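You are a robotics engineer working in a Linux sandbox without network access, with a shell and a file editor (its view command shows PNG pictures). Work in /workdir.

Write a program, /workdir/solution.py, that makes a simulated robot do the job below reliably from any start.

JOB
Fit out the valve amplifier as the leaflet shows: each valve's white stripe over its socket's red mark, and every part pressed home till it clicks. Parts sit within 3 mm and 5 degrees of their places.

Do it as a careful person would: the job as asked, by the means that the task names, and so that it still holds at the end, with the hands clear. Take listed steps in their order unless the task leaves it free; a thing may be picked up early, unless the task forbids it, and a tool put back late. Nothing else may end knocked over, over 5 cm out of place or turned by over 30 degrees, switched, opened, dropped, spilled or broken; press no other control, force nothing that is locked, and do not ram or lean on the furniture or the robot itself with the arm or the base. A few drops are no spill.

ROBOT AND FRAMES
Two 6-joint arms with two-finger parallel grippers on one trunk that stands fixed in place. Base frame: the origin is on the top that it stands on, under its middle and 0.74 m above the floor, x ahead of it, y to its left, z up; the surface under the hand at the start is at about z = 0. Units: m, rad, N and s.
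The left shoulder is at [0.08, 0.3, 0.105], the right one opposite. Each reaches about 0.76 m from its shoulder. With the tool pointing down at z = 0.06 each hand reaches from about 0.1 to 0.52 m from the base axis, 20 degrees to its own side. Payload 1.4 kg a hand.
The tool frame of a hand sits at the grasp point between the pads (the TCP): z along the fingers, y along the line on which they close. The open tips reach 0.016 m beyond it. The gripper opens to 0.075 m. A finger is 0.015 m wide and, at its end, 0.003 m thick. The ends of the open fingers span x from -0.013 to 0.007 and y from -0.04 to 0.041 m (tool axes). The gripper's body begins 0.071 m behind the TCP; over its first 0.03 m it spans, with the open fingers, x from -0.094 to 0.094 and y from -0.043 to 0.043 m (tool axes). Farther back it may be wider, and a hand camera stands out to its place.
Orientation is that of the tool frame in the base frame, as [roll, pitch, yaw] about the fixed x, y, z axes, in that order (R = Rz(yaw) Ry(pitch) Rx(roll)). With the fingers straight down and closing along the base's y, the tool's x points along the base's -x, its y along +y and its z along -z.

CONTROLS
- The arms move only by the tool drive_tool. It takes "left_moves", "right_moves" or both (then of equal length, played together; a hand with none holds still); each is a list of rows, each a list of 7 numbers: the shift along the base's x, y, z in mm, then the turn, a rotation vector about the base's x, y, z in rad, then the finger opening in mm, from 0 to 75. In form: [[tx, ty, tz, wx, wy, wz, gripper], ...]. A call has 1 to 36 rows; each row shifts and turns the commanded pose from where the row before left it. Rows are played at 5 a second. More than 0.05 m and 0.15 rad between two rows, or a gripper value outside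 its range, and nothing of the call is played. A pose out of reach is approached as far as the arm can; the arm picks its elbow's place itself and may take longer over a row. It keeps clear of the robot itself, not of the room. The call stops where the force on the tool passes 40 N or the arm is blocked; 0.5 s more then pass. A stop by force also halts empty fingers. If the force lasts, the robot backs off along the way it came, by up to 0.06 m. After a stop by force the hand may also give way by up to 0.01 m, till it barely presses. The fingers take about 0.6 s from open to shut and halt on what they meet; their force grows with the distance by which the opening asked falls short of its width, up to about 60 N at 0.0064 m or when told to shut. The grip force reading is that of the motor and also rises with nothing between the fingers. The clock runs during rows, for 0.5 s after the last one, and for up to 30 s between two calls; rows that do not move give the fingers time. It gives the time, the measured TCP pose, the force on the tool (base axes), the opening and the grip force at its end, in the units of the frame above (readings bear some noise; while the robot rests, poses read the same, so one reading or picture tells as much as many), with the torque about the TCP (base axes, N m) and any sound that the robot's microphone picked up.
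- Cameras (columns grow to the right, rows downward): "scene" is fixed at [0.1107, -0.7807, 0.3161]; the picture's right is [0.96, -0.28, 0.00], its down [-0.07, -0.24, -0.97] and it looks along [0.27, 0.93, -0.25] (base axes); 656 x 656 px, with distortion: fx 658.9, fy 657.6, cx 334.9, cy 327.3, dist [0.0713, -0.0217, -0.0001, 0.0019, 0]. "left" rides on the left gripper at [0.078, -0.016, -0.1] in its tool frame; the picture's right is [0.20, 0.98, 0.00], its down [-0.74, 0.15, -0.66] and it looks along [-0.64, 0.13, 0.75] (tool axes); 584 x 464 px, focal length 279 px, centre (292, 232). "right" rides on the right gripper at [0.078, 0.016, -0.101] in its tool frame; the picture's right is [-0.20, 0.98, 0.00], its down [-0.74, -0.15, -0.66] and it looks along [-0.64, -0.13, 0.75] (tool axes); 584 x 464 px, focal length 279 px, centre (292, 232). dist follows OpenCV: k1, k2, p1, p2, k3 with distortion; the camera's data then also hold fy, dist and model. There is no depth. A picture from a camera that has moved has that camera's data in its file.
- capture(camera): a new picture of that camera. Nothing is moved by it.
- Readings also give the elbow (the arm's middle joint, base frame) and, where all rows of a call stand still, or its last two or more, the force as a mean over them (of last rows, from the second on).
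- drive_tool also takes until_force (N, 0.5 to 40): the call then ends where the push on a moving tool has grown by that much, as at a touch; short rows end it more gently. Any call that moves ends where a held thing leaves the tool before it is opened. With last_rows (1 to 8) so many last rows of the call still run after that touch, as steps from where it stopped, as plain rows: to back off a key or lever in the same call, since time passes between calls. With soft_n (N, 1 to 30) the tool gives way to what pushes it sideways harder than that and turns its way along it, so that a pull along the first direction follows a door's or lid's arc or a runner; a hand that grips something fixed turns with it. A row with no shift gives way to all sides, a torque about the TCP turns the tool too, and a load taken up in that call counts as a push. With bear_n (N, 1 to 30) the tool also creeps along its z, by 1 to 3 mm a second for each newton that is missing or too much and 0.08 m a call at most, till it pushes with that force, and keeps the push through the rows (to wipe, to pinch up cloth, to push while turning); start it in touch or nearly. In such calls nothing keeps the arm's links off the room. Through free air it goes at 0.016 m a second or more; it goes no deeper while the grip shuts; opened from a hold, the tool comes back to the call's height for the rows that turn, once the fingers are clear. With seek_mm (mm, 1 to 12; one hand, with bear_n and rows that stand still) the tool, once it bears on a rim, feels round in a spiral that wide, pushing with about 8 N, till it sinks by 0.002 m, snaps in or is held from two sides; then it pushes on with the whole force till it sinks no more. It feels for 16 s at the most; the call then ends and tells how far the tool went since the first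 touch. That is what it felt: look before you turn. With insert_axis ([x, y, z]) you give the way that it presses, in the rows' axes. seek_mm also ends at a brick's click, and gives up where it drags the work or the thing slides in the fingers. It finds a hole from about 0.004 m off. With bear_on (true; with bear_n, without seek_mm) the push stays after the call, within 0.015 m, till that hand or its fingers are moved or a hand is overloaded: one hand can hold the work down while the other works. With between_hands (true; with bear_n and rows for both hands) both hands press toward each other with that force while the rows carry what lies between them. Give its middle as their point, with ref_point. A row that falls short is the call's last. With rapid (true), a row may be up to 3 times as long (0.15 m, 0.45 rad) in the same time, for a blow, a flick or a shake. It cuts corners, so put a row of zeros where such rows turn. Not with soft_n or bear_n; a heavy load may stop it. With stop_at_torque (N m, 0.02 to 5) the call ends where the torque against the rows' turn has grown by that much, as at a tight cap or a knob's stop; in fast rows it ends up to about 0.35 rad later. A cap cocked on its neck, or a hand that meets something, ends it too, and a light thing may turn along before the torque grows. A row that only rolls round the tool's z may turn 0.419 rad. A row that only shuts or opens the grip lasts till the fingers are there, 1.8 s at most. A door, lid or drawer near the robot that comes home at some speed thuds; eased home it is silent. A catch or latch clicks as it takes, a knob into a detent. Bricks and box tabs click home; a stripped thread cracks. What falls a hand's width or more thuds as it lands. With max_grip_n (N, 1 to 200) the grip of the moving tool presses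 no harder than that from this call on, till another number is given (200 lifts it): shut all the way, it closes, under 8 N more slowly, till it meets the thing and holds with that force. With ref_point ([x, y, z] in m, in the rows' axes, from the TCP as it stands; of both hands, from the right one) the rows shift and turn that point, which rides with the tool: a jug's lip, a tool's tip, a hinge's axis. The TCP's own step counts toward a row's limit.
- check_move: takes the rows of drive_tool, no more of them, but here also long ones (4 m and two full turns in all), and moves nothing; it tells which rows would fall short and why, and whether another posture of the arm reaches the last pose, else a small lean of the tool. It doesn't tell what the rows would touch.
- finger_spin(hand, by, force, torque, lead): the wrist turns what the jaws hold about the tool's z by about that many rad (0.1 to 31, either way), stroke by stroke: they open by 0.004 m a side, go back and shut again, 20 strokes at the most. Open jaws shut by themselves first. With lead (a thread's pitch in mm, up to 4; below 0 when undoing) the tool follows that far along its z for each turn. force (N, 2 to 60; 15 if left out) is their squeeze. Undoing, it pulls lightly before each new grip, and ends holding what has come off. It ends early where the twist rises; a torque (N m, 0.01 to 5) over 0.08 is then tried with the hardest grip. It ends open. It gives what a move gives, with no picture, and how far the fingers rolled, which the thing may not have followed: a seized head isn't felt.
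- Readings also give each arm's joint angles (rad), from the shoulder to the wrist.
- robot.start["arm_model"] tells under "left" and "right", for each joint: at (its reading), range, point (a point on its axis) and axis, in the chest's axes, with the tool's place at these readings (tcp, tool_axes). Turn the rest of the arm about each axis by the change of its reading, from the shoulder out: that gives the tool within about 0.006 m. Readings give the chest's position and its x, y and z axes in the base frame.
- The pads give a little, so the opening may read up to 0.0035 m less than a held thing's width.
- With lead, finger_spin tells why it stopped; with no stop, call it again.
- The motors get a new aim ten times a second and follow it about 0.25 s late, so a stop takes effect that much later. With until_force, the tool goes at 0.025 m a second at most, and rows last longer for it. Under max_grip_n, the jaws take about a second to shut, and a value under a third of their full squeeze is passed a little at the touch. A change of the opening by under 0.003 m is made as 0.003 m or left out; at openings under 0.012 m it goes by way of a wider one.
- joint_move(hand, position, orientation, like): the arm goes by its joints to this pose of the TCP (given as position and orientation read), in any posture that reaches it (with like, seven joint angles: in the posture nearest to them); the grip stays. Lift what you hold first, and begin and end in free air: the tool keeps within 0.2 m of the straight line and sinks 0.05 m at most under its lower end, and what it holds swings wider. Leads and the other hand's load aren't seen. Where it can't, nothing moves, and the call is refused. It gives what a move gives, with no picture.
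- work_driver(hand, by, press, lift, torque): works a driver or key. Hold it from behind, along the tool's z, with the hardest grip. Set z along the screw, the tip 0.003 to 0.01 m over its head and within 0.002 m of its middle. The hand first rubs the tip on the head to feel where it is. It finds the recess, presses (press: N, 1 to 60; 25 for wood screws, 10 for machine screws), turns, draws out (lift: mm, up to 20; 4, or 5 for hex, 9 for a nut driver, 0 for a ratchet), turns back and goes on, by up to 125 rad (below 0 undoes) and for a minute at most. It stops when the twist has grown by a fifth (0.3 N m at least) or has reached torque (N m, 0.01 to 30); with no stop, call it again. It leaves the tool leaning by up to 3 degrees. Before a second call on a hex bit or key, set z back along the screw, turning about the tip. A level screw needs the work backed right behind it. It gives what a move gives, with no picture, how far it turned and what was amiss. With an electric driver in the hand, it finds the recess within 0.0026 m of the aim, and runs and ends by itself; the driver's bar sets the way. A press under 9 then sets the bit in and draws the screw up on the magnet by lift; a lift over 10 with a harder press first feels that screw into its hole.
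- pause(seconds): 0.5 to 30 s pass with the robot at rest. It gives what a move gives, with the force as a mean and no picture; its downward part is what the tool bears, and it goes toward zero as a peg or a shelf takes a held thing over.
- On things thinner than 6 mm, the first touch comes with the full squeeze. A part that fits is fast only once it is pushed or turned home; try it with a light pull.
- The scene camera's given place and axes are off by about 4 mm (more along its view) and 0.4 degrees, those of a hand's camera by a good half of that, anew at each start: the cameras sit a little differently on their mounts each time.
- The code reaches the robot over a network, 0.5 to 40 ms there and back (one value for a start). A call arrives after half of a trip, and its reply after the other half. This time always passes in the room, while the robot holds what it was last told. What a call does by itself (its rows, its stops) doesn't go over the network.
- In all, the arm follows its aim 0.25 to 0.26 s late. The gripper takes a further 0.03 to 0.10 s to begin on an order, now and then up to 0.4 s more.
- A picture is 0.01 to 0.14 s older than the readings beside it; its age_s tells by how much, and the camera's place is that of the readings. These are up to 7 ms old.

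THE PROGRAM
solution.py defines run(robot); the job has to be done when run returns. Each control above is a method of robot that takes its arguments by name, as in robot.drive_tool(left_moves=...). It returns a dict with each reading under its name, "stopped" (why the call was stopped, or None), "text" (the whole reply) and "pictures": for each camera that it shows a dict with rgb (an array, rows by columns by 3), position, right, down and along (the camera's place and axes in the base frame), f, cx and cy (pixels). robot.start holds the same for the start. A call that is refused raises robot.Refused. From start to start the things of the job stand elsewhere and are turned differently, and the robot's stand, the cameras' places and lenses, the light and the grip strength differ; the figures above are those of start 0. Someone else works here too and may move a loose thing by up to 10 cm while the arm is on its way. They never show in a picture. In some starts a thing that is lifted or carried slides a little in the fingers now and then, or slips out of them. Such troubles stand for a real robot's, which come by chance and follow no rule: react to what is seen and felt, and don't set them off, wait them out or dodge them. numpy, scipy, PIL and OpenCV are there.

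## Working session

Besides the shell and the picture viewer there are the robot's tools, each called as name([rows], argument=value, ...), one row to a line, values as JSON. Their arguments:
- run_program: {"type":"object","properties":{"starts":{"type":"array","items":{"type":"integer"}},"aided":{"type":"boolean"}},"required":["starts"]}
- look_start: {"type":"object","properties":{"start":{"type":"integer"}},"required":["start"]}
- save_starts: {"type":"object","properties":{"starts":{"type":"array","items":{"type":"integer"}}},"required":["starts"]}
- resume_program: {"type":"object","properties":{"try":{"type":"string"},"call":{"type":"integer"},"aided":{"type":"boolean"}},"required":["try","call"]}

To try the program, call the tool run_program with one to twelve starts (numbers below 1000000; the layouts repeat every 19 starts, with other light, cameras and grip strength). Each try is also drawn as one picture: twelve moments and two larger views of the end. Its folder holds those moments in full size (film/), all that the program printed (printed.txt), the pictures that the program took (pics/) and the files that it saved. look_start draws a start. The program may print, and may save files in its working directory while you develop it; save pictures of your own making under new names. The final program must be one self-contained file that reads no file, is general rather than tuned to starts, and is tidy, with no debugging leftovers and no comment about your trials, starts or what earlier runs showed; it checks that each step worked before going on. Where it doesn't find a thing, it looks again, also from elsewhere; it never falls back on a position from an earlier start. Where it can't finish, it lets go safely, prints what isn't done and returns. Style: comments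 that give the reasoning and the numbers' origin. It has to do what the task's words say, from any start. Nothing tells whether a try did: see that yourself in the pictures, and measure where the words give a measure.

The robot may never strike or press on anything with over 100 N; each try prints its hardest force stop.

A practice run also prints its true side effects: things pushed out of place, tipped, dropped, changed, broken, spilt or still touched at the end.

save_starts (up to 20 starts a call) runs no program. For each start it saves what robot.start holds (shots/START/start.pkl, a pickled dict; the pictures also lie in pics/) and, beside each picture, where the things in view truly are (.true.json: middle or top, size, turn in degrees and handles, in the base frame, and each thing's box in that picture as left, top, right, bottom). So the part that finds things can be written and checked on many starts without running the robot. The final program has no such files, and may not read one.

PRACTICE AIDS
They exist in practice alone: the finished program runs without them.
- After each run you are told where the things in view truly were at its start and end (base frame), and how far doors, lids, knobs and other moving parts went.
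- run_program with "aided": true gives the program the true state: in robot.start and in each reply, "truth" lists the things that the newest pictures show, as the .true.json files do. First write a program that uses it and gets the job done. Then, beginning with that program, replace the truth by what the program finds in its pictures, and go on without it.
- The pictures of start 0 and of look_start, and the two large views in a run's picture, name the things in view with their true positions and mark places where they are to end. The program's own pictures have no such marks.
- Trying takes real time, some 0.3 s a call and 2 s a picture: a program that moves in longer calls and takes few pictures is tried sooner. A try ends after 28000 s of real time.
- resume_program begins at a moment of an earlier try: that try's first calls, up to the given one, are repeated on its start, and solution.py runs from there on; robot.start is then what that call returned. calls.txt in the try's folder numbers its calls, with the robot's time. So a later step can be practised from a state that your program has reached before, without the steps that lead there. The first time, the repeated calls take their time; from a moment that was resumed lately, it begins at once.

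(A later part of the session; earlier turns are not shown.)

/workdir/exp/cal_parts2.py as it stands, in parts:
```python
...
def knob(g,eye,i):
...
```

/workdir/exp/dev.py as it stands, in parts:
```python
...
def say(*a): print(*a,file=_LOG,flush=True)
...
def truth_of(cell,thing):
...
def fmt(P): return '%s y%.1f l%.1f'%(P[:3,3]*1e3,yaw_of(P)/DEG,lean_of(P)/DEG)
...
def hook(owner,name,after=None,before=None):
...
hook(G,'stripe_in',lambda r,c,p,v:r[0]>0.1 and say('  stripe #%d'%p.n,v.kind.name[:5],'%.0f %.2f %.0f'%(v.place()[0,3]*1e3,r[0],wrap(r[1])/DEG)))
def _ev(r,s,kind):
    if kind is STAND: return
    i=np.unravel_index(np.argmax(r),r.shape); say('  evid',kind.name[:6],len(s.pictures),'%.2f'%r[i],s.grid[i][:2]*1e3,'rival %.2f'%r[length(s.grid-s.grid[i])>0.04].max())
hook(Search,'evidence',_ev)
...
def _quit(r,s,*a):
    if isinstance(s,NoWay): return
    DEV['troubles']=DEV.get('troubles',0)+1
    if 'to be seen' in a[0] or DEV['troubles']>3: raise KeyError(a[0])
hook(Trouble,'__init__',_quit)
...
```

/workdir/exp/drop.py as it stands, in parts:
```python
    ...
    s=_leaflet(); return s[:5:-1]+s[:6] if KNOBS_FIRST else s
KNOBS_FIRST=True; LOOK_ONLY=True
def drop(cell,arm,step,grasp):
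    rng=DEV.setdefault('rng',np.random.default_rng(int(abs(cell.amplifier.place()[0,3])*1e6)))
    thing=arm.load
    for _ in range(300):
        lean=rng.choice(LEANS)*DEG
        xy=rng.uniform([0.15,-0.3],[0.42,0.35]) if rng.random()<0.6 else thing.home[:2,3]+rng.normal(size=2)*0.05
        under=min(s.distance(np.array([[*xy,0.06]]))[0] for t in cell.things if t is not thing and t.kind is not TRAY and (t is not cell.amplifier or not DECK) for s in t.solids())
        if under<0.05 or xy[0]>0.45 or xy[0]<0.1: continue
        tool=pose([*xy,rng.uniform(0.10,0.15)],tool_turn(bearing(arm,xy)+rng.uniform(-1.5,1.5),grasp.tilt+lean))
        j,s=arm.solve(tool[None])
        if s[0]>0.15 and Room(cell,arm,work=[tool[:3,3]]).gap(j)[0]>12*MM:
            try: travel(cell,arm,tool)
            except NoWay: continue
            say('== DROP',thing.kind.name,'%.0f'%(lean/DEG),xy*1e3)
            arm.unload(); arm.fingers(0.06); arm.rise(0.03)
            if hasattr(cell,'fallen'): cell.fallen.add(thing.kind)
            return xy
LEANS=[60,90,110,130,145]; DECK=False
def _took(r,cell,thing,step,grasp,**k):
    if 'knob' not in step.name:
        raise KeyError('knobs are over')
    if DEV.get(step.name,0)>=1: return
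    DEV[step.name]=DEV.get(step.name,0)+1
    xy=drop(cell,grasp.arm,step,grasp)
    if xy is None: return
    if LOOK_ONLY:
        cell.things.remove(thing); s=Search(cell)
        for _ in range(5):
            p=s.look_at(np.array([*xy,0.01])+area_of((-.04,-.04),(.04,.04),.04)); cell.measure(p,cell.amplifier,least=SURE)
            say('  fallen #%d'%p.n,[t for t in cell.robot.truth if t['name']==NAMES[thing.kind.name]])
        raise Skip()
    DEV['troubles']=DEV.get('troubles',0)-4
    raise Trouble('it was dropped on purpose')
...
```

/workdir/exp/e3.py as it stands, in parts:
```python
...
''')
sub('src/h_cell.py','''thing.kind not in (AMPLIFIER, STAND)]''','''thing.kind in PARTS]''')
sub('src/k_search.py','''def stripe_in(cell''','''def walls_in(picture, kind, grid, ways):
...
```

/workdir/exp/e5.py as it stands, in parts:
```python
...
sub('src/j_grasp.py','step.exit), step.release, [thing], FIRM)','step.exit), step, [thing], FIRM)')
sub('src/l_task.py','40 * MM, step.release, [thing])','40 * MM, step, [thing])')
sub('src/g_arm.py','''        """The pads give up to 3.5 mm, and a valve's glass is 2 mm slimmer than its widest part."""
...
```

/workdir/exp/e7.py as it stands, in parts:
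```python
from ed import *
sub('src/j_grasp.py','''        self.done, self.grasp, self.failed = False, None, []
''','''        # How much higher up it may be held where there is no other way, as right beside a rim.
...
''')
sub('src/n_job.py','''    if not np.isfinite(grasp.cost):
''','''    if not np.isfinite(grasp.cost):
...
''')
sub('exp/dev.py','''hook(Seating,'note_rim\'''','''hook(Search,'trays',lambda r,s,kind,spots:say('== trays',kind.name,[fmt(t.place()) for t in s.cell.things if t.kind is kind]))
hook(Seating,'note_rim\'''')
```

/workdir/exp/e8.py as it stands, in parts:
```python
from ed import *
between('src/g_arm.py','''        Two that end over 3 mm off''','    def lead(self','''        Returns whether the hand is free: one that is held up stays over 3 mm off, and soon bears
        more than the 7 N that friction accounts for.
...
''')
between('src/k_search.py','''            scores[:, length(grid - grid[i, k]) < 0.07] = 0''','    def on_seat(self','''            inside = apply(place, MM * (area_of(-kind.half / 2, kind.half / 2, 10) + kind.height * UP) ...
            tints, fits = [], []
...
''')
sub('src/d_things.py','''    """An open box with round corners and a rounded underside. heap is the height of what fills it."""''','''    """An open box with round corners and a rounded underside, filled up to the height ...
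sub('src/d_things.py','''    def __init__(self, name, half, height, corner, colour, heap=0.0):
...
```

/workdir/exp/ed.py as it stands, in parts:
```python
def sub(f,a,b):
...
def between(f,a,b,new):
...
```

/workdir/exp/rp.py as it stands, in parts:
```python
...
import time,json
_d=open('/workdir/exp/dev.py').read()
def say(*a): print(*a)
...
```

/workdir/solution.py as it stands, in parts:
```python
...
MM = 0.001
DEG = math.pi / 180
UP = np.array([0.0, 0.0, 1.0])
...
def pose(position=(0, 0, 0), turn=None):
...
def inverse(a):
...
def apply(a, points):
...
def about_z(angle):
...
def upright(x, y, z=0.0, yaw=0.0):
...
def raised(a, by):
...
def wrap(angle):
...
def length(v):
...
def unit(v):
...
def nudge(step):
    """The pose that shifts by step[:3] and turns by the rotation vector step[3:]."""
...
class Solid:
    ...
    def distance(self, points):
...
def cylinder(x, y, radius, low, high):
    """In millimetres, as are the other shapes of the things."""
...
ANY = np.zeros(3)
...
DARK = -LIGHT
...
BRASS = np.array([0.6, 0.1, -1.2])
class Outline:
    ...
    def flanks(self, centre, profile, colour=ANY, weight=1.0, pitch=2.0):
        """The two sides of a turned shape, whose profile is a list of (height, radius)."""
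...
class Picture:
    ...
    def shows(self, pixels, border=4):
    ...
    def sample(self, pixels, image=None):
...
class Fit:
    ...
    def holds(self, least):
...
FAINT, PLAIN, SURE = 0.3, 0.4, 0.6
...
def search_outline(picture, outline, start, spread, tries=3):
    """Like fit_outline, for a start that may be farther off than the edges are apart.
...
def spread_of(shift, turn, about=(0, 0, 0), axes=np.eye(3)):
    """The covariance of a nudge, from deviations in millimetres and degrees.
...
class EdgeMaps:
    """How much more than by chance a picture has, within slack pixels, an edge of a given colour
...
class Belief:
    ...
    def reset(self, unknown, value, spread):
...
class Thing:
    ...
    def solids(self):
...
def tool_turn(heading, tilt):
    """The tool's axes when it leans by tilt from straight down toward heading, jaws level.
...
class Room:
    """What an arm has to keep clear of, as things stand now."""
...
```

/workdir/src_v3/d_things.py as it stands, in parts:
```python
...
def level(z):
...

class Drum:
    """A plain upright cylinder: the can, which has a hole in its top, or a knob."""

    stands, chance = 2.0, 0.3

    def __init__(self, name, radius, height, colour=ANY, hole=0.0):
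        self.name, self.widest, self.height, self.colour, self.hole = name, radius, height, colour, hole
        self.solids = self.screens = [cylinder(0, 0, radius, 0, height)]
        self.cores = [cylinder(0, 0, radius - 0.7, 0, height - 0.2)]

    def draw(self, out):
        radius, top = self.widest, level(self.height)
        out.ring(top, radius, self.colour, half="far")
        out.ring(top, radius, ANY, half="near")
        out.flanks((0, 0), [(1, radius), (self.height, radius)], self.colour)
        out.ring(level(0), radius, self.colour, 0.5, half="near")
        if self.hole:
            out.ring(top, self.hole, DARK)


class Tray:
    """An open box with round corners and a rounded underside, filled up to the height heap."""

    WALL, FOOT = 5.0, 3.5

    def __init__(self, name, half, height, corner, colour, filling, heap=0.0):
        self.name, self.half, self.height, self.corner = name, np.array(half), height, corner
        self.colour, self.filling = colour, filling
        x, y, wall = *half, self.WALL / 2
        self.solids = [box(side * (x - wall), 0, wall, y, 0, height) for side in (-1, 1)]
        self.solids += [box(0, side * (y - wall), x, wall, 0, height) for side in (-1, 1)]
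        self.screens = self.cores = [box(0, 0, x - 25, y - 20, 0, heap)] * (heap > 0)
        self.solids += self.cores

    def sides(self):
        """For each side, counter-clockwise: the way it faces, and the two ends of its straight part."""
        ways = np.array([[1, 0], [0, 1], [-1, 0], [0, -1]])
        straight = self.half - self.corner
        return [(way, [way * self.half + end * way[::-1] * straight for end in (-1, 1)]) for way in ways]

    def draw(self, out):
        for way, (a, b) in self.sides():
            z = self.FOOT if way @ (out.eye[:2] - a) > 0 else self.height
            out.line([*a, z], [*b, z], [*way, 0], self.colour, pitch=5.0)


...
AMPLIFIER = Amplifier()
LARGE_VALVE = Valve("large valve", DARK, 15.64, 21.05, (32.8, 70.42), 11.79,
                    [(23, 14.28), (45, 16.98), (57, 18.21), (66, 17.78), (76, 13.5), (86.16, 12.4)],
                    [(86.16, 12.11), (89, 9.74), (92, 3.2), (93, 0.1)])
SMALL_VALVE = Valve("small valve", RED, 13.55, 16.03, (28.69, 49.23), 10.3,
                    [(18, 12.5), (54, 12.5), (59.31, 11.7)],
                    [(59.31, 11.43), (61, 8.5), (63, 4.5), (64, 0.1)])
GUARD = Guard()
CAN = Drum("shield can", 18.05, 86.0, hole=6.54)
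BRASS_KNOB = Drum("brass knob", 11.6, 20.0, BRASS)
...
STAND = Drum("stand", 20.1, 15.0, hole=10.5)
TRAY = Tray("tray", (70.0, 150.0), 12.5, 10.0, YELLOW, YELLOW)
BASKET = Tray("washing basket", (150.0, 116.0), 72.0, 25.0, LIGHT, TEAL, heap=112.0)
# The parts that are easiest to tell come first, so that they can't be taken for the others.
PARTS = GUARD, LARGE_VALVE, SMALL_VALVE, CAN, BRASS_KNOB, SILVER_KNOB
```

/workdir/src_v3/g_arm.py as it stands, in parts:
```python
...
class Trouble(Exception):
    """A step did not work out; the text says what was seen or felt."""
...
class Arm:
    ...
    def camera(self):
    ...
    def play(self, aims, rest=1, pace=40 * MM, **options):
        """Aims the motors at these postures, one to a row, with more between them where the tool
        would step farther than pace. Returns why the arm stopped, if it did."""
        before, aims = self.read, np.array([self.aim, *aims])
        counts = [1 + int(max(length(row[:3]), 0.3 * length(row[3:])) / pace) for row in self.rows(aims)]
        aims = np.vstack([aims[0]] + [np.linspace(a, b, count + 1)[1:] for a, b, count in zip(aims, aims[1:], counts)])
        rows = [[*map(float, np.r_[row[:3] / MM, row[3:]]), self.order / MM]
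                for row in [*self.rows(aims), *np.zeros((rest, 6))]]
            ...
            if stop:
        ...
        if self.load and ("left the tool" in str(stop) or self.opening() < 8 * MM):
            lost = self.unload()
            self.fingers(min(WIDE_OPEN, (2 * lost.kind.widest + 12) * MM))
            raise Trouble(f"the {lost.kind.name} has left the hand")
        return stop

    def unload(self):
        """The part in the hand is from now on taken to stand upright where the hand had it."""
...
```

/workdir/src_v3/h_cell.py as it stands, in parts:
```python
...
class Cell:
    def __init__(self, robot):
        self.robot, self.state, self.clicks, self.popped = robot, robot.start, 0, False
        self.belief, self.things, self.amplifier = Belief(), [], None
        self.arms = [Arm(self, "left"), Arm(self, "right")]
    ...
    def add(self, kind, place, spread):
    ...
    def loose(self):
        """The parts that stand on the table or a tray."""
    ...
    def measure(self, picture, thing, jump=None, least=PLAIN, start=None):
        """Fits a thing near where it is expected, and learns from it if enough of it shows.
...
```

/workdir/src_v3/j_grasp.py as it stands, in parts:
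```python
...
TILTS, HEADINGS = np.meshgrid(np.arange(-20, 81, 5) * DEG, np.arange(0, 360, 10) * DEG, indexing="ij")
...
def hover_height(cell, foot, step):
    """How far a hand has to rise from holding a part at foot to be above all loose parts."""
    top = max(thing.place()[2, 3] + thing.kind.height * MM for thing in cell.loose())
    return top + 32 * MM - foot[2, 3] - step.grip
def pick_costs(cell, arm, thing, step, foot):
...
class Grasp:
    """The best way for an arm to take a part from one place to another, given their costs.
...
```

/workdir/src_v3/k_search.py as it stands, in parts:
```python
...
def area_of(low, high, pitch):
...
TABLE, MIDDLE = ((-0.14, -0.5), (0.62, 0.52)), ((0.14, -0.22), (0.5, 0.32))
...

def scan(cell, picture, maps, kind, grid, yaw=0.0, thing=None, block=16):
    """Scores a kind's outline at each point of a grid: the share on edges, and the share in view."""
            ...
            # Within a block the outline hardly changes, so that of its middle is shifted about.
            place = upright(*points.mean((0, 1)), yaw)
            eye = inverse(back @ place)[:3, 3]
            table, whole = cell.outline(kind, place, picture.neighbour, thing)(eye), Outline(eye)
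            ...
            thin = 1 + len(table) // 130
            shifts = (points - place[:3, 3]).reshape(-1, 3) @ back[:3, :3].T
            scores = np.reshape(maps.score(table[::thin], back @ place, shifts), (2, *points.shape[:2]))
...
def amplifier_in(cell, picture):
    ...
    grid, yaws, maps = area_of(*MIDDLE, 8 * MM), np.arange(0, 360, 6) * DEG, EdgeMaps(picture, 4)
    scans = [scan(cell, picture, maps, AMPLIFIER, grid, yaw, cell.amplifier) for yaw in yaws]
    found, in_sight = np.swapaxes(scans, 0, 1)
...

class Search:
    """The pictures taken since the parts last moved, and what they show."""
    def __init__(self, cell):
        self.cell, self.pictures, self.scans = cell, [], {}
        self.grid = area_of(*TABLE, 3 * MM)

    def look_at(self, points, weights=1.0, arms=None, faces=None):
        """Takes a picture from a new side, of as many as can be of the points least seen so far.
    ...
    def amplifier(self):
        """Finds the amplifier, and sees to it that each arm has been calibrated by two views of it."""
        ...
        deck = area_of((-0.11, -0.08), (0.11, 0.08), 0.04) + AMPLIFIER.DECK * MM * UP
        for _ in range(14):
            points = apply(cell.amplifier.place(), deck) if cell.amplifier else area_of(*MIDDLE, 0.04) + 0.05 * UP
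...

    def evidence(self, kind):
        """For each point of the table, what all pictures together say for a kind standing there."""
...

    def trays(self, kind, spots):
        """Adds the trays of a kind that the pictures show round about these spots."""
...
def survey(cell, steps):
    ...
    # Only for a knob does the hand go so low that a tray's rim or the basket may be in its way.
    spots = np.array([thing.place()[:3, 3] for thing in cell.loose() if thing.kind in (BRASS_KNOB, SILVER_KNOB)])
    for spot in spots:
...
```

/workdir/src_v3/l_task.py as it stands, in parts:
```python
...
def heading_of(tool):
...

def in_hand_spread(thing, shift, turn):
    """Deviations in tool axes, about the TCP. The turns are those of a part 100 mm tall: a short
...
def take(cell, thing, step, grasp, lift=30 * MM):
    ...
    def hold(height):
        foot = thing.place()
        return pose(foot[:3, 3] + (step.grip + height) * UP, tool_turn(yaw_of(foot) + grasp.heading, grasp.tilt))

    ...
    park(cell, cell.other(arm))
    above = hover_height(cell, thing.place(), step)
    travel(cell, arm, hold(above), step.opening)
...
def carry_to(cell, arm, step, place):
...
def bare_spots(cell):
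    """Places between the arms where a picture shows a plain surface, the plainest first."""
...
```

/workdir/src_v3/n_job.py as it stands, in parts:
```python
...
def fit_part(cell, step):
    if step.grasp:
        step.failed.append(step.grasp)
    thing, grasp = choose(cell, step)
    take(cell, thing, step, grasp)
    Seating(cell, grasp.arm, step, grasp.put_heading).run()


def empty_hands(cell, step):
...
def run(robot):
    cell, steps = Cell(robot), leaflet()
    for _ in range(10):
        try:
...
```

View /workdir/tmp/a.png

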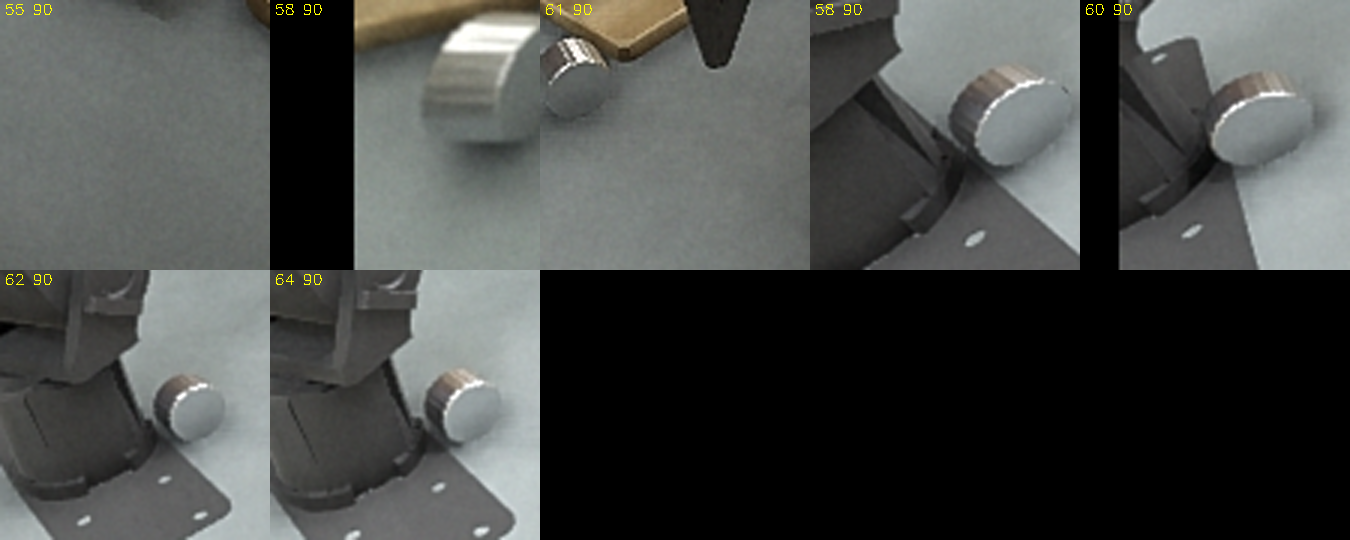

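```bash
cd /workdir/exp && cat > /tmp/e.py <<'EOF'
import sys; sys.path.insert(0,'/workdir/exp')
from ed import *
between('src/d_things.py','class Drum:','class Tray:','''class Drum:
    """A plain cylinder, with holes of the given radii in its underside and its top."""

    stands, chance = 2.0, 0.3

    def __init__(self, name, radius, height, holes, colour=ANY):
        self.name, self.widest, self.height, self.holes, self.colour = name, radius, height, holes, colour
        self.solids = self.screens = [cylinder(0, 0, radius, 0, height)]
        self.cores = [cylinder(0, 0, radius - 0.7, 0, height - 0.2)]

    def draw(self, out):
        radius, end = self.widest, int(out.eye[2] > 0)
        near, far = level(end * self.height), level((1 - end) * self.height)
        out.ring(near, radius, self.colour, half="far")
        out.ring(near, radius, ANY, half="near")
        out.flanks((0, 0), [(1, radius), (self.height, radius)], self.colour)
        out.ring(far, radius, self.colour, 0.5, half="near")
        if self.holes[end]:
            out.ring(near, self.holes[end], DARK)


''')
between('src/d_things.py','CAN = Drum(','TRAY = Tray','''CAN = Drum("shield can", 18.05, 86.0, (0, 6.54))
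BRASS_KNOB = Drum("brass knob", 11.6, 20.0, (3.5, 0), BRASS)
SILVER_KNOB = Drum("silver knob", 15.5, 20.0, (3.5, 0))
STAND = Drum("stand", 20.1, 15.0, (0, 10.5))
''')
sub('src/d_things.py','PARTS = GUARD, LARGE_VALVE, SMALL_VALVE, CAN, BRASS_KNOB, SILVER_KNOB\n','KNOBS = BRASS_KNOB, SILVER_KNOB\nPARTS = GUARD, LARGE_VALVE, SMALL_VALVE, CAN, *KNOBS\n')
sub('src/h_cell.py','self.belief, self.things, self.amplifier = Belief(), [], None','self.belief, self.things, self.amplifier, self.fallen = Belief(), [], None, set()')
sub('src/g_arm.py','''            lost = self.unload()
''','''            lost = self.unload()
            self.cell.fallen |= {lost.kind} & set(KNOBS)
''')
k='src/k_search.py'
sub(k,'''def scan(cell, picture, maps, kind, grid, yaw=0.0, thing=None, block=16):''','''def scan(cell, picture, maps, kind, grid, attitude, thing=None, block=16):''')
sub(k,'''            place = upright(*points.mean((0, 1)), yaw)
''','''            middle = points.mean((0, 1))
            place = pose(middle) @ attitude
''')
sub(k,'(points - place[:3, 3]).reshape(-1, 3)','(points - middle).reshape(-1, 3)')
sub(k,'scan(cell, picture, maps, AMPLIFIER, grid, yaw, cell.amplifier)','scan(cell, picture, maps, AMPLIFIER, grid, upright(0, 0, 0, yaw), cell.amplifier)')
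sub(k,'''        self.cell, self.pictures, self.scans = cell, [], {}
        self.grid = area_of(*TABLE, 3 * MM)
''','''        self.cell, self.pictures, self.scans = cell, [], {}
''')
between(k,'    def evidence(self, kind):','    def trays(','''    def rests(self, kind):
        """The spots where a kind may rest, and its poses over such a spot. A knob that has left the
        hand may also lie on its side, or on the amplifier's deck."""
        grid, attitudes = area_of(*TABLE, 3 * MM) + kind.stands * MM * UP, [np.eye(4)]
        if kind in self.cell.fallen:
            grid[self.cell.amplifier.solids()[0].distance(grid + 0.02 * UP) < 0, 2] = AMPLIFIER.DECK * MM
            lying = nudge([0, 0, kind.widest * MM, 0, 90 * DEG, 0]) @ pose(-kind.height / 2 * MM * UP)
            attitudes += [upright(0, 0, 0, yaw) @ lying for yaw in np.arange(0, 180, 20) * DEG]
        return grid, attitudes

    def evidence(self, kind, way=0):
        """For each spot, what all pictures together say for a kind resting there in this way."""
        (grid, attitudes), total = self.rests(kind), 0.0
        for picture in self.pictures:
            if (kind, way, picture) not in self.scans:
                found, in_sight = scan(self.cell, picture, EdgeMaps(picture, 2), kind, grid, attitudes[way])
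                # The pictures may disagree by some millimetres.
                excess = cv2.dilate(found - kind.chance * in_sight, np.ones((5, 5)))
                nearness = np.minimum(0.35 / length(grid - picture.camera()[:3, 3]), 1)
                self.scans[kind, way, picture] = excess * nearness ** 2
            total = total + self.scans[kind, way, picture]
        taken = Room.POST[:1] + [solid for thing in self.cell.things for solid in thing.solids()]
        for solid in taken:
            total[solid.distance(grid + 0.012 * UP) < (kind.widest - 4) * MM] = 0
        total = cv2.blur(total, (3, 3))
        if kind in KNOBS:
            # An empty stand looks much like a knob, but at least as much like itself.
            total[cv2.dilate(self.evidence(STAND), np.ones((11, 11))) > 0.7 * total] = 0
        return total

    def part(self, kind):
        """Looks till one more part of a kind stands out, closer where there may be one."""
        cell, table, (grid, attitudes) = self.cell, area_of(*TABLE, 0.04).reshape(-1, 3), self.rests(kind)
        out = np.min([length(table - arm.base) for arm in cell.arms], 0)
        table = table[(0.08 < out) & (out < 0.52)]
        # The parts came in sets, so one is likelier near the others.
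        likely = 1 + 4 * sum(np.exp(-(length(table - thing.place()[:3, 3]) / 0.14) ** 2) for thing in cell.loose())
        for looks in range(20):
            evidence = np.array([self.evidence(kind, way) for way in range(len(attitudes))])
            way, i, k = np.unravel_index(np.argmax(evidence), evidence.shape)
            best, spot, rival = evidence.max(), grid[i, k], evidence[:, length(grid - grid[i, k]) > 0.04].max()
            # Other things gather up to 0.15, a grey part on a grey table sometimes no more. After
            # some further looks it is enough that nothing else comes near.
            if best > 0.3 or looks >= 4 and best > max(0.1, 2.5 * rival):
                break
            picture = self.look_at(np.vstack([table, spot + kind.height * MM / 2 * UP]),
                                   np.r_[likely * np.ones(len(table)), 2000 * max(best - 0.07, 0)])
            cell.measure(picture, cell.amplifier, least=SURE)
        else:
            cell.fallen |= {kind} & set(KNOBS)
            raise Trouble(f"no {kind.name} is to be seen")
        keyed = isinstance(kind, Valve)
        spread = spread_of(np.array([5, 5, 0.4 if keyed else 2]), 0.2)
        if kind in cell.fallen:
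            spread = spread_of(4, np.array([12, 12, 0.2]), kind.height / 2 * MM * UP)
        thing = cell.add(kind, pose(spot) @ attitudes[way], spread)
        for picture in sorted(self.pictures, key=lambda picture: -self.scans[kind, way, picture][i, k])[:3]:
            cell.measure(picture, thing)
        if keyed:
            cell.add(STAND, raised(thing.place(), -STAND.height * MM), spread_of(3, 0.2))
        if kind in cell.fallen:
            self.underside(thing)

    def underside(self, knob):
        """Tells the two ends of a fallen knob apart: only its underside has a hole."""
        cell, kind = self.cell, knob.kind
        flip = nudge([0, 0, kind.height * MM, 0, math.pi, 0])
        for _ in range(2):
            ends = knob.place(), knob.place() @ flip
            picture = self.look_at(np.array(ends)[:, :3, 3], faces=-np.array(ends)[:, :3, 2])
            cell.measure(picture, cell.amplifier, least=SURE)
            cell.measure(picture, knob)
        holes = [sum(hole_in(cell, picture, knob, knob.place() @ end) for picture in self.pictures)
                 for end in (np.eye(4), flip)]
        if holes[1] > holes[0]:
            knob.own.value = knob.place() @ flip
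        cell.belief.reset(knob.own, knob.own.value, spread_of(2, np.array([2, 2, 0.2]), kind.height / 2 * MM * UP))

''')
sub(k,'''class Search:''','''def hole_in(cell, picture, knob, place):
    """What a picture says for a dark hole in the underside of a knob at this place (-1 to 1)."""
    kind, back = knob.kind, inverse(picture.camera())
    outline = cell.outline(kind, place, picture.neighbour, knob)
    fit = search_outline(picture, outline, back @ place, spread_of(2, 1))
    ring = np.array([about_z(angle * DEG)[:, 0] for angle in range(0, 360, 30)])
    pixels = picture.pixels(apply(fit.place, np.multiply.outer([0.5 * kind.holes[0], kind.widest - 3], ring) * MM))
    hole, face = np.median(picture.sample(pixels).mean(-1), 1)
    facing = -unit(inverse(fit.place)[:3, 3])[2]
    if facing < 0.3 or not fit.holds(PLAIN) or not picture.shows(pixels).all():
        return 0.0
    return facing * np.clip((face - hole) / (face + 10) / 0.15 - 1, -1, 1)


class Search:''')
sub(k,'if thing.kind in (BRASS_KNOB, SILVER_KNOB)])','if thing.kind in KNOBS])')
t='src/l_task.py'
sub(t,'''def in_hand_spread(''','''def footing(kind, place):
    """The upright pose on the ground below the middle of a part, which may have fallen over."""
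    middle = kind.height / 2 * abs(place[2, 2]) + kind.widest * length(place[:2, 2])
    return upright(*apply(place, kind.height / 2 * MM * UP) - middle * MM * UP, heading_of(place))


def in_hand_spread(''')
sub(t,'''        foot = thing.place()
        return pose(''','''        foot = footing(thing.kind, thing.place())
        return pose(''')
sub(t,'above = hover_height(cell, thing.place(), step)','above = hover_height(cell, footing(thing.kind, thing.place()), step)')
sub('src/j_grasp.py','top = max(thing.place()[2, 3] + thing.kind.height * MM for thing in cell.loose())','top = max(thing.place()[2, 3] + thing.kind.height * MM for thing in cell.loose())')
s=open('/workdir/'+t).read()
s+='''

def stand_up(cell, knob, step):
    """Turns a knob that has fallen over back about the line that the fingers close on, and sets it
    down on a bare spot. The hand tilts by some 65 degrees at most, but the knob drops the rest of
    the way on to its nearest face. One that is upside down gets on its side first."""
    foot, ways = footing(knob.kind, knob.place()), []
    x, y, z = knob.place()[:3, 2] @ foot[:3, :3]
    lean = np.arctan2(x * np.cos(HEADINGS) + y * np.sin(HEADINGS), z)
    askew = ((y * np.cos(HEADINGS) - x * np.sin(HEADINGS)) / 0.15) ** 2
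    picks = {arm: pick_costs(cell, arm, knob, step, foot) + askew for arm in cell.arms}
    for spot in bare_spots(cell):
        for arm in cell.arms:
            puts = pick_costs(cell, arm, knob, step, pose(spot))
            for rows in range(-14, 15):
                turn = rows * (TILTS[1, 0] - TILTS[0, 0])
                tilted = np.where(np.abs(np.roll(TILTS, -rows, 0) - TILTS - turn) < DEG, np.roll(puts, -rows, 0), np.inf)
                ways.append((Grasp(arm, picks[arm] + np.abs(wrap(lean - turn)) / (8 * DEG), tilted, False), spot, turn))
    grasp, spot, turn = min(ways, key=lambda way: way[0].cost)
    if not np.isfinite(grasp.cost):
        raise Trouble(f"no hand gets at the fallen {step.name}")
    take(cell, knob, step, grasp)
    turned = pose(turn=tool_turn(grasp.put_heading, grasp.tilt + turn)) @ knob.own.value
    carry_to(cell, grasp.arm, step, pose(spot - footing(knob.kind, turned)[:3, 3]) @ turned)
'''
open('/workdir/'+t,'w').write(s)
sub('src/n_job.py','''        step.failed.append(step.grasp)
''','''        step.failed.append(step.grasp)
    for thing in cell.loose():
        if thing.kind is step.kind and thing.kind in cell.fallen and length(thing.place()[:3, 2] - UP) > 8 * DEG:
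            stand_up(cell, thing, step)
            raise Trouble(f"the {step.name} had fallen over and has been turned back")
''')
sub('src/n_job.py','for _ in range(10):','for _ in range(14):')
sub('exp/dev.py','''def _ev(r,s,kind):
    if kind is STAND: return
    i=np.unravel_index(np.argmax(r),r.shape); say('  evid',kind.name[:6],len(s.pictures),'%.2f'%r[i],s.grid[i][:2]*1e3,'rival %.2f'%r[length(s.grid-s.grid[i])>0.04].max())''','''def _ev(r,s,kind,way=0):
    if kind is STAND: return
    grid,att=s.rests(kind); DEV['ev']=(DEV['ev'] if way else [])+[r]
    if way<len(att)-1: return
    r=np.array(DEV['ev']); w,*i=np.unravel_index(np.argmax(r),r.shape); i=tuple(i); say('  evid',kind.name[:6],len(s.pictures),'%.2f'%r.max(),grid[i]*1e3,'way',w,'rival %.2f'%r[:,length(grid-grid[i])>0.04].max())
hook(G,'hole_in',lambda r,c,p,k,pl:r and say('  hole #%d %.2f'%(p.n,r),pl[:3,2]))
hook(Search,'underside',lambda r,s,k:say('== lie',fmt(k.place()),'T',(truth_of(s.cell,k) or {}).get('tilt')))
hook(G,'stand_up',lambda r,*a:say('== stood up'))''')
sub('exp/dev.py',"    if isinstance(s,NoWay): return\n","    if isinstance(s,NoWay) or 'turned back' in a[0]: return\n")
sub('exp/dev.py',"DEV['troubles']>3","DEV['troubles']>4")
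sub('exp/drop.py','LOOK_ONLY=True','LOOK_ONLY=False')
sub('exp/drop.py','LEANS=[60,90,110,130,145]','LEANS=[30,45,60,90,110,130,145]')
sub('exp/drop.py',"if under<0.05 or xy[0]>0.45 or xy[0]<0.1: continue","if under<0.05 or xy[0]>0.45 or xy[0]<0.2: continue")
sub('exp/drop.py',"DEV.get('troubles',0)-4","DEV.get('troubles',0)-1")
EOF
python3 /tmp/e.py && cd /workdir && python3 exp/build.py && awk 'length>120' solution.py; python3 exp/build.py exp/dev.py exp/drop.py
```

```text
                tilted = np.where(np.abs(np.roll(TILTS, -rows, 0) - TILTS - turn) < DEG, np.roll(puts, -rows, 0), np.inf)
```

run_program(starts=[230,236,237,239], aided=true)

```text
start 230: the program ran to its end; ended at 1428 s after 301 calls; force stops 0; side effects: none; picture: runs/045_start230/film.png
truly, at the start (base frame, m): valve amplifier middle [0.286, -0.014, 0.048], turned 10.0 degrees; large valve middle [0.448, 0.306, 0.059], turned -86.0 degrees; large valve middle [0.378, 0.302, 0.059], turned -86.0 degrees; small valve middle [0.308, 0.297, 0.044], turned -86.0 degrees; shield can middle [0.316, -0.236, 0.047], turned -87.0 degrees; valve guard middle [0.471, -0.227, 0.062], turned -87.0 degrees; valve guard middle [0.391, -0.231, 0.062], turned -87.0 degrees; volume knob middle [0.268, -0.369, 0.01], turned -55.0 degrees; balance knob middle [0.233, 0.292, 0.014], turned -86.0 degrees; valve tray middle [0.343, 0.299, 0.01], turned -86.0 degrees; guard tray middle [0.361, -0.233, 0.007], turned -87.0 degrees; teal t-shirt middle [0.369, -0.532, 0.05], its own corners (two of the hem, then the upper outer ends) [[0.326, -0.63, 0.006], [0.345, -0.598, 0.005], [0.409, -0.628, 0.035], [0.394, -0.628, 0.008]], the middle of its top edge [0.391, -0.473, 0.083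], 12% lying open; washing basket middle [0.375, -0.528, 0.035], turned 180.0 degrees; amplifier leaflet middle [0.625, 0.03, 0.133], turned -90.0 degrees
truly, at the end (base frame, m): valve amplifier middle [0.286, -0.014, 0.048], turned 10.0 degrees; large valve middle [0.448, 0.306, 0.059], turned -86.0 degrees; large valve middle [0.378, 0.302, 0.059], turned -86.0 degrees; small valve middle [0.308, 0.297, 0.044], turned -86.0 degrees; shield can middle [0.316, -0.236, 0.047], turned -87.0 degrees; valve guard middle [0.471, -0.227, 0.062], turned -87.0 degrees; valve guard middle [0.391, -0.231, 0.062], turned -87.0 degrees; volume knob middle [0.23, -0.376, 0.016], turned -128.0 degrees; balance knob middle [0.233, 0.292, 0.014], turned -86.0 degrees; teal t-shirt middle [0.369, -0.532, 0.049], its own corners (two of the hem, then the upper outer ends) [[0.326, -0.632, 0.006], [0.345, -0.599, 0.005], [0.41, -0.629, 0.035], [0.395, -0.629, 0.008]], the middle of its top edge [0.391, -0.472, 0.082], 12% lying open; guard tray middle [0.361, -0.233, 0.007], turned -87.0 degrees; washing basket middle [0.375, -0.529, 0.035], turned -180.0 degrees; valve tray middle [0.343, 0.299, 0.01], turned -86.0 degrees
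Looking again, since the silver knob is not where it was.
Looking again, since it was dropped on purpose.
Looking again, since the silver knob is not where it was.
Looking again, since the silver knob is not where it was.
Looking again, since the silver knob is not where it was.
QUIT 'the silver knob is not where it was'

start 236: the program ran to its end; ended at 1903 s after 601 calls; force stops 0; side effects: none; picture: runs/045_start236/film.png
truly, at the start (base frame, m): valve amplifier middle [0.317, 0.012, 0.048], turned -164.0 degrees; large valve middle [0.461, 0.268, 0.059], turned -83.0 degrees; large valve middle [0.391, 0.259, 0.059], turned -83.0 degrees; small valve middle [0.322, 0.251, 0.044], turned -83.0 degrees; shield can middle [0.31, -0.261, 0.047], turned -83.0 degrees; valve guard middle [0.464, -0.243, 0.062], turned -83.0 degrees; valve guard middle [0.384, -0.249, 0.062], turned -85.0 degrees; volume knob middle [0.226, -0.357, 0.01], turned 5.0 degrees; balance knob middle [0.247, 0.242, 0.014], turned -83.0 degrees; guard tray middle [0.355, -0.256, 0.007], turned -83.0 degrees; valve tray middle [0.356, 0.255, 0.01], turned -83.0 degrees; teal t-shirt middle [0.369, -0.532, 0.05], its own corners (two of the hem, then the upper outer ends) [[0.326, -0.63, 0.006], [0.345, -0.598, 0.005], [0.409, -0.628, 0.035], [0.394, -0.628, 0.008]], the middle of its top edge [0.391, -0.473, 0.083], 12% lying open; washing basket middle [0.375, -0.528, 0.035], turned 180.0 degrees; amplifier leaflet middle [0.629, 0.035, 0.133], turned -90.0 degrees
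truly, at the end (base frame, m): valve amplifier middle [0.316, 0.012, 0.048], turned -164.0 degrees; large valve middle [0.461, 0.268, 0.059], turned -83.0 degrees; large valve middle [0.391, 0.259, 0.059], turned -83.0 degrees; small valve middle [0.322, 0.251, 0.044], turned -83.0 degrees; shield can middle [0.31, -0.261, 0.047], turned -83.0 degrees; valve guard middle [0.464, -0.243, 0.062], turned -83.0 degrees; valve guard middle [0.384, -0.249, 0.062], turned -85.0 degrees; volume knob middle [0.267, 0.056, 0.059], turned 0.0 degrees; balance knob middle [0.336, 0.076, 0.059], turned -43.0 degrees; valve tray middle [0.356, 0.255, 0.01], turned -83.0 degrees; amplifier leaflet middle [0.629, 0.035, 0.133], turned -90.0 degrees; guard tray middle [0.355, -0.256, 0.007], turned -83.0 degrees
Looking again, since it was dropped on purpose.
Looking again, since it was dropped on purpose.
Looking again, since the brass knob is not where it was.
Looking again, since the balance knob had fallen over and has been turned back.
Looking again, since the balance knob had fallen over and has been turned back.
Looking again, since the brass knob is not where it was.
Looking again, since the balance knob had fallen over and has been turned back.
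Looking again, since the balance knob had fallen over and has been turned back.
Looking again, since the brass knob is not where it was.
QUIT 'knobs are over'

start 237: the program ran to its end; ended at 1469 s after 480 calls; force stops 0; side effects: none; picture: runs/045_start237/film.png
truly, at the start (base frame, m): valve amplifier middle [0.374, 0.005, 0.048], turned 8.0 degrees; large valve middle [0.452, 0.305, 0.059], turned -94.0 degrees; large valve middle [0.382, 0.309, 0.059], turned -94.0 degrees; small valve middle [0.312, 0.314, 0.044], turned -94.0 degrees; shield can middle [0.316, -0.25, 0.047], turned -85.0 degrees; valve guard middle [0.471, -0.237, 0.062], turned -85.0 degrees; valve guard middle [0.389, -0.243, 0.062], turned -93.0 degrees; volume knob middle [0.251, -0.255, 0.014], turned -85.0 degrees; balance knob middle [0.237, 0.318, 0.014], turned -94.0 degrees; valve tray middle [0.347, 0.312, 0.01], turned -94.0 degrees; guard tray middle [0.361, -0.246, 0.007], turned -85.0 degrees; teal t-shirt middle [0.369, -0.532, 0.05], its own corners (two of the hem, then the upper outer ends) [[0.326, -0.63, 0.006], [0.345, -0.598, 0.005], [0.409, -0.628, 0.035], [0.394, -0.628, 0.008]], the middle of its top edge [0.391, -0.473, 0.083], 12% lying open; washing basket middle [0.375, -0.528, 0.035], turned 180.0 degrees; amplifier leaflet middle [0.625, 0.03, 0.133], turned -90.0 degrees
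truly, at the end (base frame, m): valve amplifier middle [0.374, 0.005, 0.048], turned 8.0 degrees; large valve middle [0.452, 0.305, 0.059], turned -94.0 degrees; shield can middle [0.316, -0.25, 0.047], turned -85.0 degrees; valve guard middle [0.471, -0.237, 0.062], turned -85.0 degrees; valve guard middle [0.39, -0.243, 0.062], turned -94.0 degrees; volume knob middle [0.418, -0.045, 0.059], turned 137.0 degrees; balance knob middle [0.346, -0.056, 0.059], turned 48.0 degrees; guard tray middle [0.361, -0.246, 0.007], turned -85.0 degrees; amplifier leaflet middle [0.625, 0.03, 0.133], turned -90.0 degrees; valve tray middle [0.347, 0.312, 0.01], turned -94.0 degrees
Looking again, since the silver knob has left the hand.
Looking again, since it was dropped on purpose.
Looking again, since the brass knob is not where it was.
Looking again, since the balance knob had fallen over and has been turned back.
Looking again, since the balance knob had fallen over and has been turned back.
Looking again, since the balance knob had fallen over and has been turned back.
QUIT 'knobs are over'

start 239: the program ran to its end; ended at 609 s after 126 calls; force stops 0; side effects: none; picture: runs/045_start239/film.png
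truly, at the start (base frame, m): valve amplifier middle [0.284, -0.011, 0.048], turned -130.0 degrees; large valve middle [0.445, 0.267, 0.059], turned -93.0 degrees; large valve middle [0.375, 0.27, 0.059], turned -93.0 degrees; small valve middle [0.305, 0.274, 0.044], turned -93.0 degrees; shield can middle [0.325, -0.287, 0.047], turned -85.0 degrees; valve guard middle [0.48, -0.275, 0.062], turned -85.0 degrees; valve guard middle [0.4, -0.281, 0.062], turned -85.0 degrees; volume knob middle [0.263, -0.32, 0.014], turned -51.0 degrees; balance knob middle [0.23, 0.278, 0.014], turned -93.0 degrees; valve tray middle [0.34, 0.272, 0.01], turned -93.0 degrees; guard tray middle [0.37, -0.284, 0.007], turned -85.0 degrees; teal t-shirt middle [0.369, -0.532, 0.05], its own corners (two of the hem, then the upper outer ends) [[0.326, -0.63, 0.006], [0.345, -0.598, 0.005], [0.409, -0.628, 0.035], [0.394, -0.628, 0.008]], the middle of its top edge [0.391, -0.473, 0.083], 12% lying open; washing basket middle [0.375, -0.528, 0.035], turned 180.0 degrees; amplifier leaflet middle [0.608, 0.026, 0.133], turned -90.0 degrees
truly, at the end (base frame, m): valve amplifier middle [0.284, -0.011, 0.048], turned -130.0 degrees; large valve middle [0.445, 0.267, 0.059], turned -93.0 degrees; large valve middle [0.375, 0.27, 0.059], turned -93.0 degrees; small valve middle [0.305, 0.274, 0.044], turned -93.0 degrees; shield can middle [0.325, -0.287, 0.047], turned -85.0 degrees; valve guard middle [0.48, -0.275, 0.062], turned -85.0 degrees; valve guard middle [0.4, -0.281, 0.062], turned -85.0 degrees; volume knob middle [0.33, -0.2, 0.016], turned -87.0 degrees; balance knob middle [0.23, 0.278, 0.014], turned -93.0 degrees; valve tray middle [0.34, 0.272, 0.01], turned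 -93.0 degrees; teal t-shirt middle [0.369, -0.532, 0.05], its own corners (two of the hem, then the upper outer ends) [[0.326, -0.63, 0.006], [0.345, -0.598, 0.005], [0.409, -0.628, 0.035], [0.394, -0.628, 0.008]], the middle of its top edge [0.391, -0.473, 0.083], 12% lying open; amplifier leaflet middle [0.608, 0.026, 0.133], turned -90.0 degrees; washing basket middle [0.375, -0.528, 0.035], turned 180.0 degrees; guard tray middle [0.37, -0.284, 0.007], turned -85.0 degrees
Looking again, since it was dropped on purpose.
QUIT 'no silver knob is to be seen'
```

```bash
cd /workdir && awk '/===== volume/{p=1} p' runs/045_start237/log.txt | cut -c1-200 | head -22; echo; awk '/===== volume/{p=1} p' runs/038_start198/log.txt | grep -B12 -m1 "TROUBLE" | cut -c1-200; echo;  awk '/===== volume/{p=1} p' runs/035_start141/log.txt | grep -B6 "TROUBLE" | grep -v "amplif\|guard\|val \|shield\|brass" | cut -c1-200
```

```text
===== volume knob t=124
== take right cost 2.0 tilt 40 heading 340 put 340
  #37 l 18 [266.9 405.  278. ] F [ 0.4 -0.4  0.9] w0.0 
  #38 r 10 [ 253.6 -256.6  148.4] F [ 1.6 -0.7  2.9] w45.4 
  see #39 r silver kn 0.95 22  sur [ 1.5 -2.1  1.1 -0.1 -0.1 -0. ] [ 252.3 -259.5    2. ] y-0.0 l0.0 | T [ 251. -255.    4.] -85.0 0
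  see #39 r guard 0.53 119  sur [-0.3  1.2  1.6  0.4 -0.2  0. ] [ 390.  -244.9    3.5] y0.0 l0.2 | T [ 390. -243.    4.] -94.0 0
  see #39 r guard 0.58 161  sur [ 2.3  0.4 -0.   0.2  0.1  0. ] [ 471.8 -238.1    2.9] y-0.0 l0.2 | T [ 471. -237.    4.] -85.0 0
  see #39 r shield ca 0.69 120  sur [-3.2 -2.3  1.2 -0.3 -0.1 -0. ] [ 312.3 -251.3    5.5] y0.0 l0.1 | T [ 316. -250.    4.] -85.0 0
  #40 r 2 [ 253.6 -257.6  139.6] F [ 0.6 -0.9 -2.4] w45.4 
  #41 r 11 [ 255.9 -257.5   28. ] F [-0.3  0.2  0.1] w45.4 
  see #42 r silver kn 0.58 37  sur [ 0.7 -0.8  3.3  0.2  0.6 -0. ] [ 251.6 -259.     3. ] y0.0 l0.1 | T [ 251. -255.    4.] -85.0 0
  #43 r 2 [ 254.3 -259.1   22.6] F [-0.6  0.3  0.6] w45.4 
  #44 r 2 [ 253.6 -259.9   20.9] F [-0.5  0.6 -0. ] w30.7 
  #45 r 4 [ 251.9 -260.8   48.9] F [ 0.2  0.7 -0.5] w30.7 
  see #46 r silver kn 0.69 53  sur [ 0.4 -0.6  2.1 -0.1  0.3 -0.1] rel [-197.9 -186.1  -17.9] y-9.1 l1.3 T [-196.2 -186.1  -17. ] y-93 l0
  #47 r 5 [ 252.  -262.2   85. ] F [ 0.3  0.6 -1.5] w30.7 
  #48 r 21 [ 301.9 -166.9  120.7] F [ 1.4  1.8 -0.3] w0.0 {'stopped': 'stopped in row 5 (right hand): the held thing left the tool; the commanded pose is now the measured one', 'stopped in row 5 (righ
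  #49 r 2 [ 302.1 -166.8  120.7] F [-0.2  0.5  0.6] w42.6 
== TROUBLE ('the silver knob has left the hand',) ['run', 'fit_part', 'fit_part', '_took', 'drop', 'travel', 'follow', 'move', 'play']
  #50 r 6 [ 302.3 -167.1  180. ] F [-0.8 -0.3 -0.5] w42.6 
  #51 r 12 [ 261.4 -396.5  265.6] F [-0.9  0.5 -2.1] w42.6 
  #52 r 17 [248.2 -34.3 191.8] F [-0.6 -0.2 -0.9] w0.0 

  #277 r 2 [ 232.3 -358.4   38.9] F [ 1.  -0.9  0.5] w44.4 
  #278 r 2 [ 232.  -358.3   39. ] F [-0.5 -0.9 -0.4] w44.4 
  #279 r 2 [ 231.6 -358.9   39.1] F [-0.8 -0.9  0.6] w44.4 
  #280 r 3 [ 229.6 -359.5   25.1] F [ 1.8  0.8 -0.3] w44.4 
  see #281 r silver kn 0.49 36  sur [-0.4 -0.4  0.1  0.  -0.2 -0. ] [ 232.3 -352.     0.4] y-0.0 l0.0 | T [ 226. -357.    0.] 5.0 1
  #282 r 2 [ 229.2 -358.2   18.2] F [ 0.8 -0.4  0.9] w44.4 
  #283 r 2 [ 229.2 -359.3   18. ] F [-0.1 -0.   0.2] w30.9 
  #284 r 4 [ 227.  -359.    44.8] F [-0.5  0.3 -0.9] w30.9 
  see #285 r silver kn 0.56 43  sur [-0.3 -0.8 -0.1  1.  -0.6  0.1] rel [155.6 386.6 -22.8] y163.6 l0.7 T [154.1 385.3 -22. ] y169 l1
  #286 r 3 [ 225.6 -358.7   63.5] F [-1.  -0.9 -0.2] w30.9 
  #287 r 28 [ 315.3 -258.1  123.9] F [ 0.  -0.5 -0.2] w0.0 {'stopped': 'stopped in row 7 (right hand): the held thing left the tool; the commanded pose is now the measured one', 'stopped in row 7 (rig
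  #288 r 2 [ 315.3 -258.1  123.9] F [-0.4 -0.2 -0.1] w42.6 
== TROUBLE ('the silver knob has left the hand',) ['run', 'fit_part', 'choose', 'relay', 'carry_to', 'travel', 'follow', 'move', 'play']

  #290 r 2 [ 223.9 -354.3   27. ] F [ 0.3 -0.7 17.8] w52.6 
  #291 r 2 [ 224.  -354.1   26.9] F [ 1.1 -0.4 18.5] w52.6 
  #292 r 2 [ 224.  -354.2   26.7] F [ 1.  -0.7 22.9] w52.6 
  #293 r 2 [ 222.6 -353.3   26.9] F [-0.1  0.1 22.5] w30.7 
  #294 r 4 [ 224.1 -353.2   40.4] F [ 0.  -0.3 -0.5] w30.7 
  see #295 r silver kn 0.75 58  sur [ 0.8  0.1 -1.3  0.6  0.3  0. ] rel [153.8 387.  -36.4] y162.7 l0.9 T [152.9 384.7 -36. ] y171 l1
== TROUBLE ('the volume knob has slid in the fingers',) ['run', 'fit_part', 'take', 'check_hold']
--
  #326 r 2 [ 237.7 -356.6   24.1] F [-1.5  2.3 11.2] w53.3 
  #327 r 2 [ 237.9 -356.3   23.9] F [-1.4  3.2 11.8] w53.3 
  #328 r 2 [ 237.8 -356.    23.1] F [-2.   1.7 13.6] w53.3 
  #329 r 2 [ 239.7 -355.9   21.6] F [-1.3  1.5 12.6] w30.7 
  #330 r 4 [ 230.3 -352.    37.2] F [ 0.7  0.5 -0.8] w30.7 
  see #331 r silver kn 0.59 45  sur [-0.2 -1.8 -0.9  0.9 -1.3  0.1] rel [152.9 384.8 -35.8] y163.4 l3.4 T [151.4 383.  -36. ] y170 l4
== TROUBLE ('the volume knob has slid in the fingers',) ['run', 'fit_part', 'take', 'check_hold']
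```

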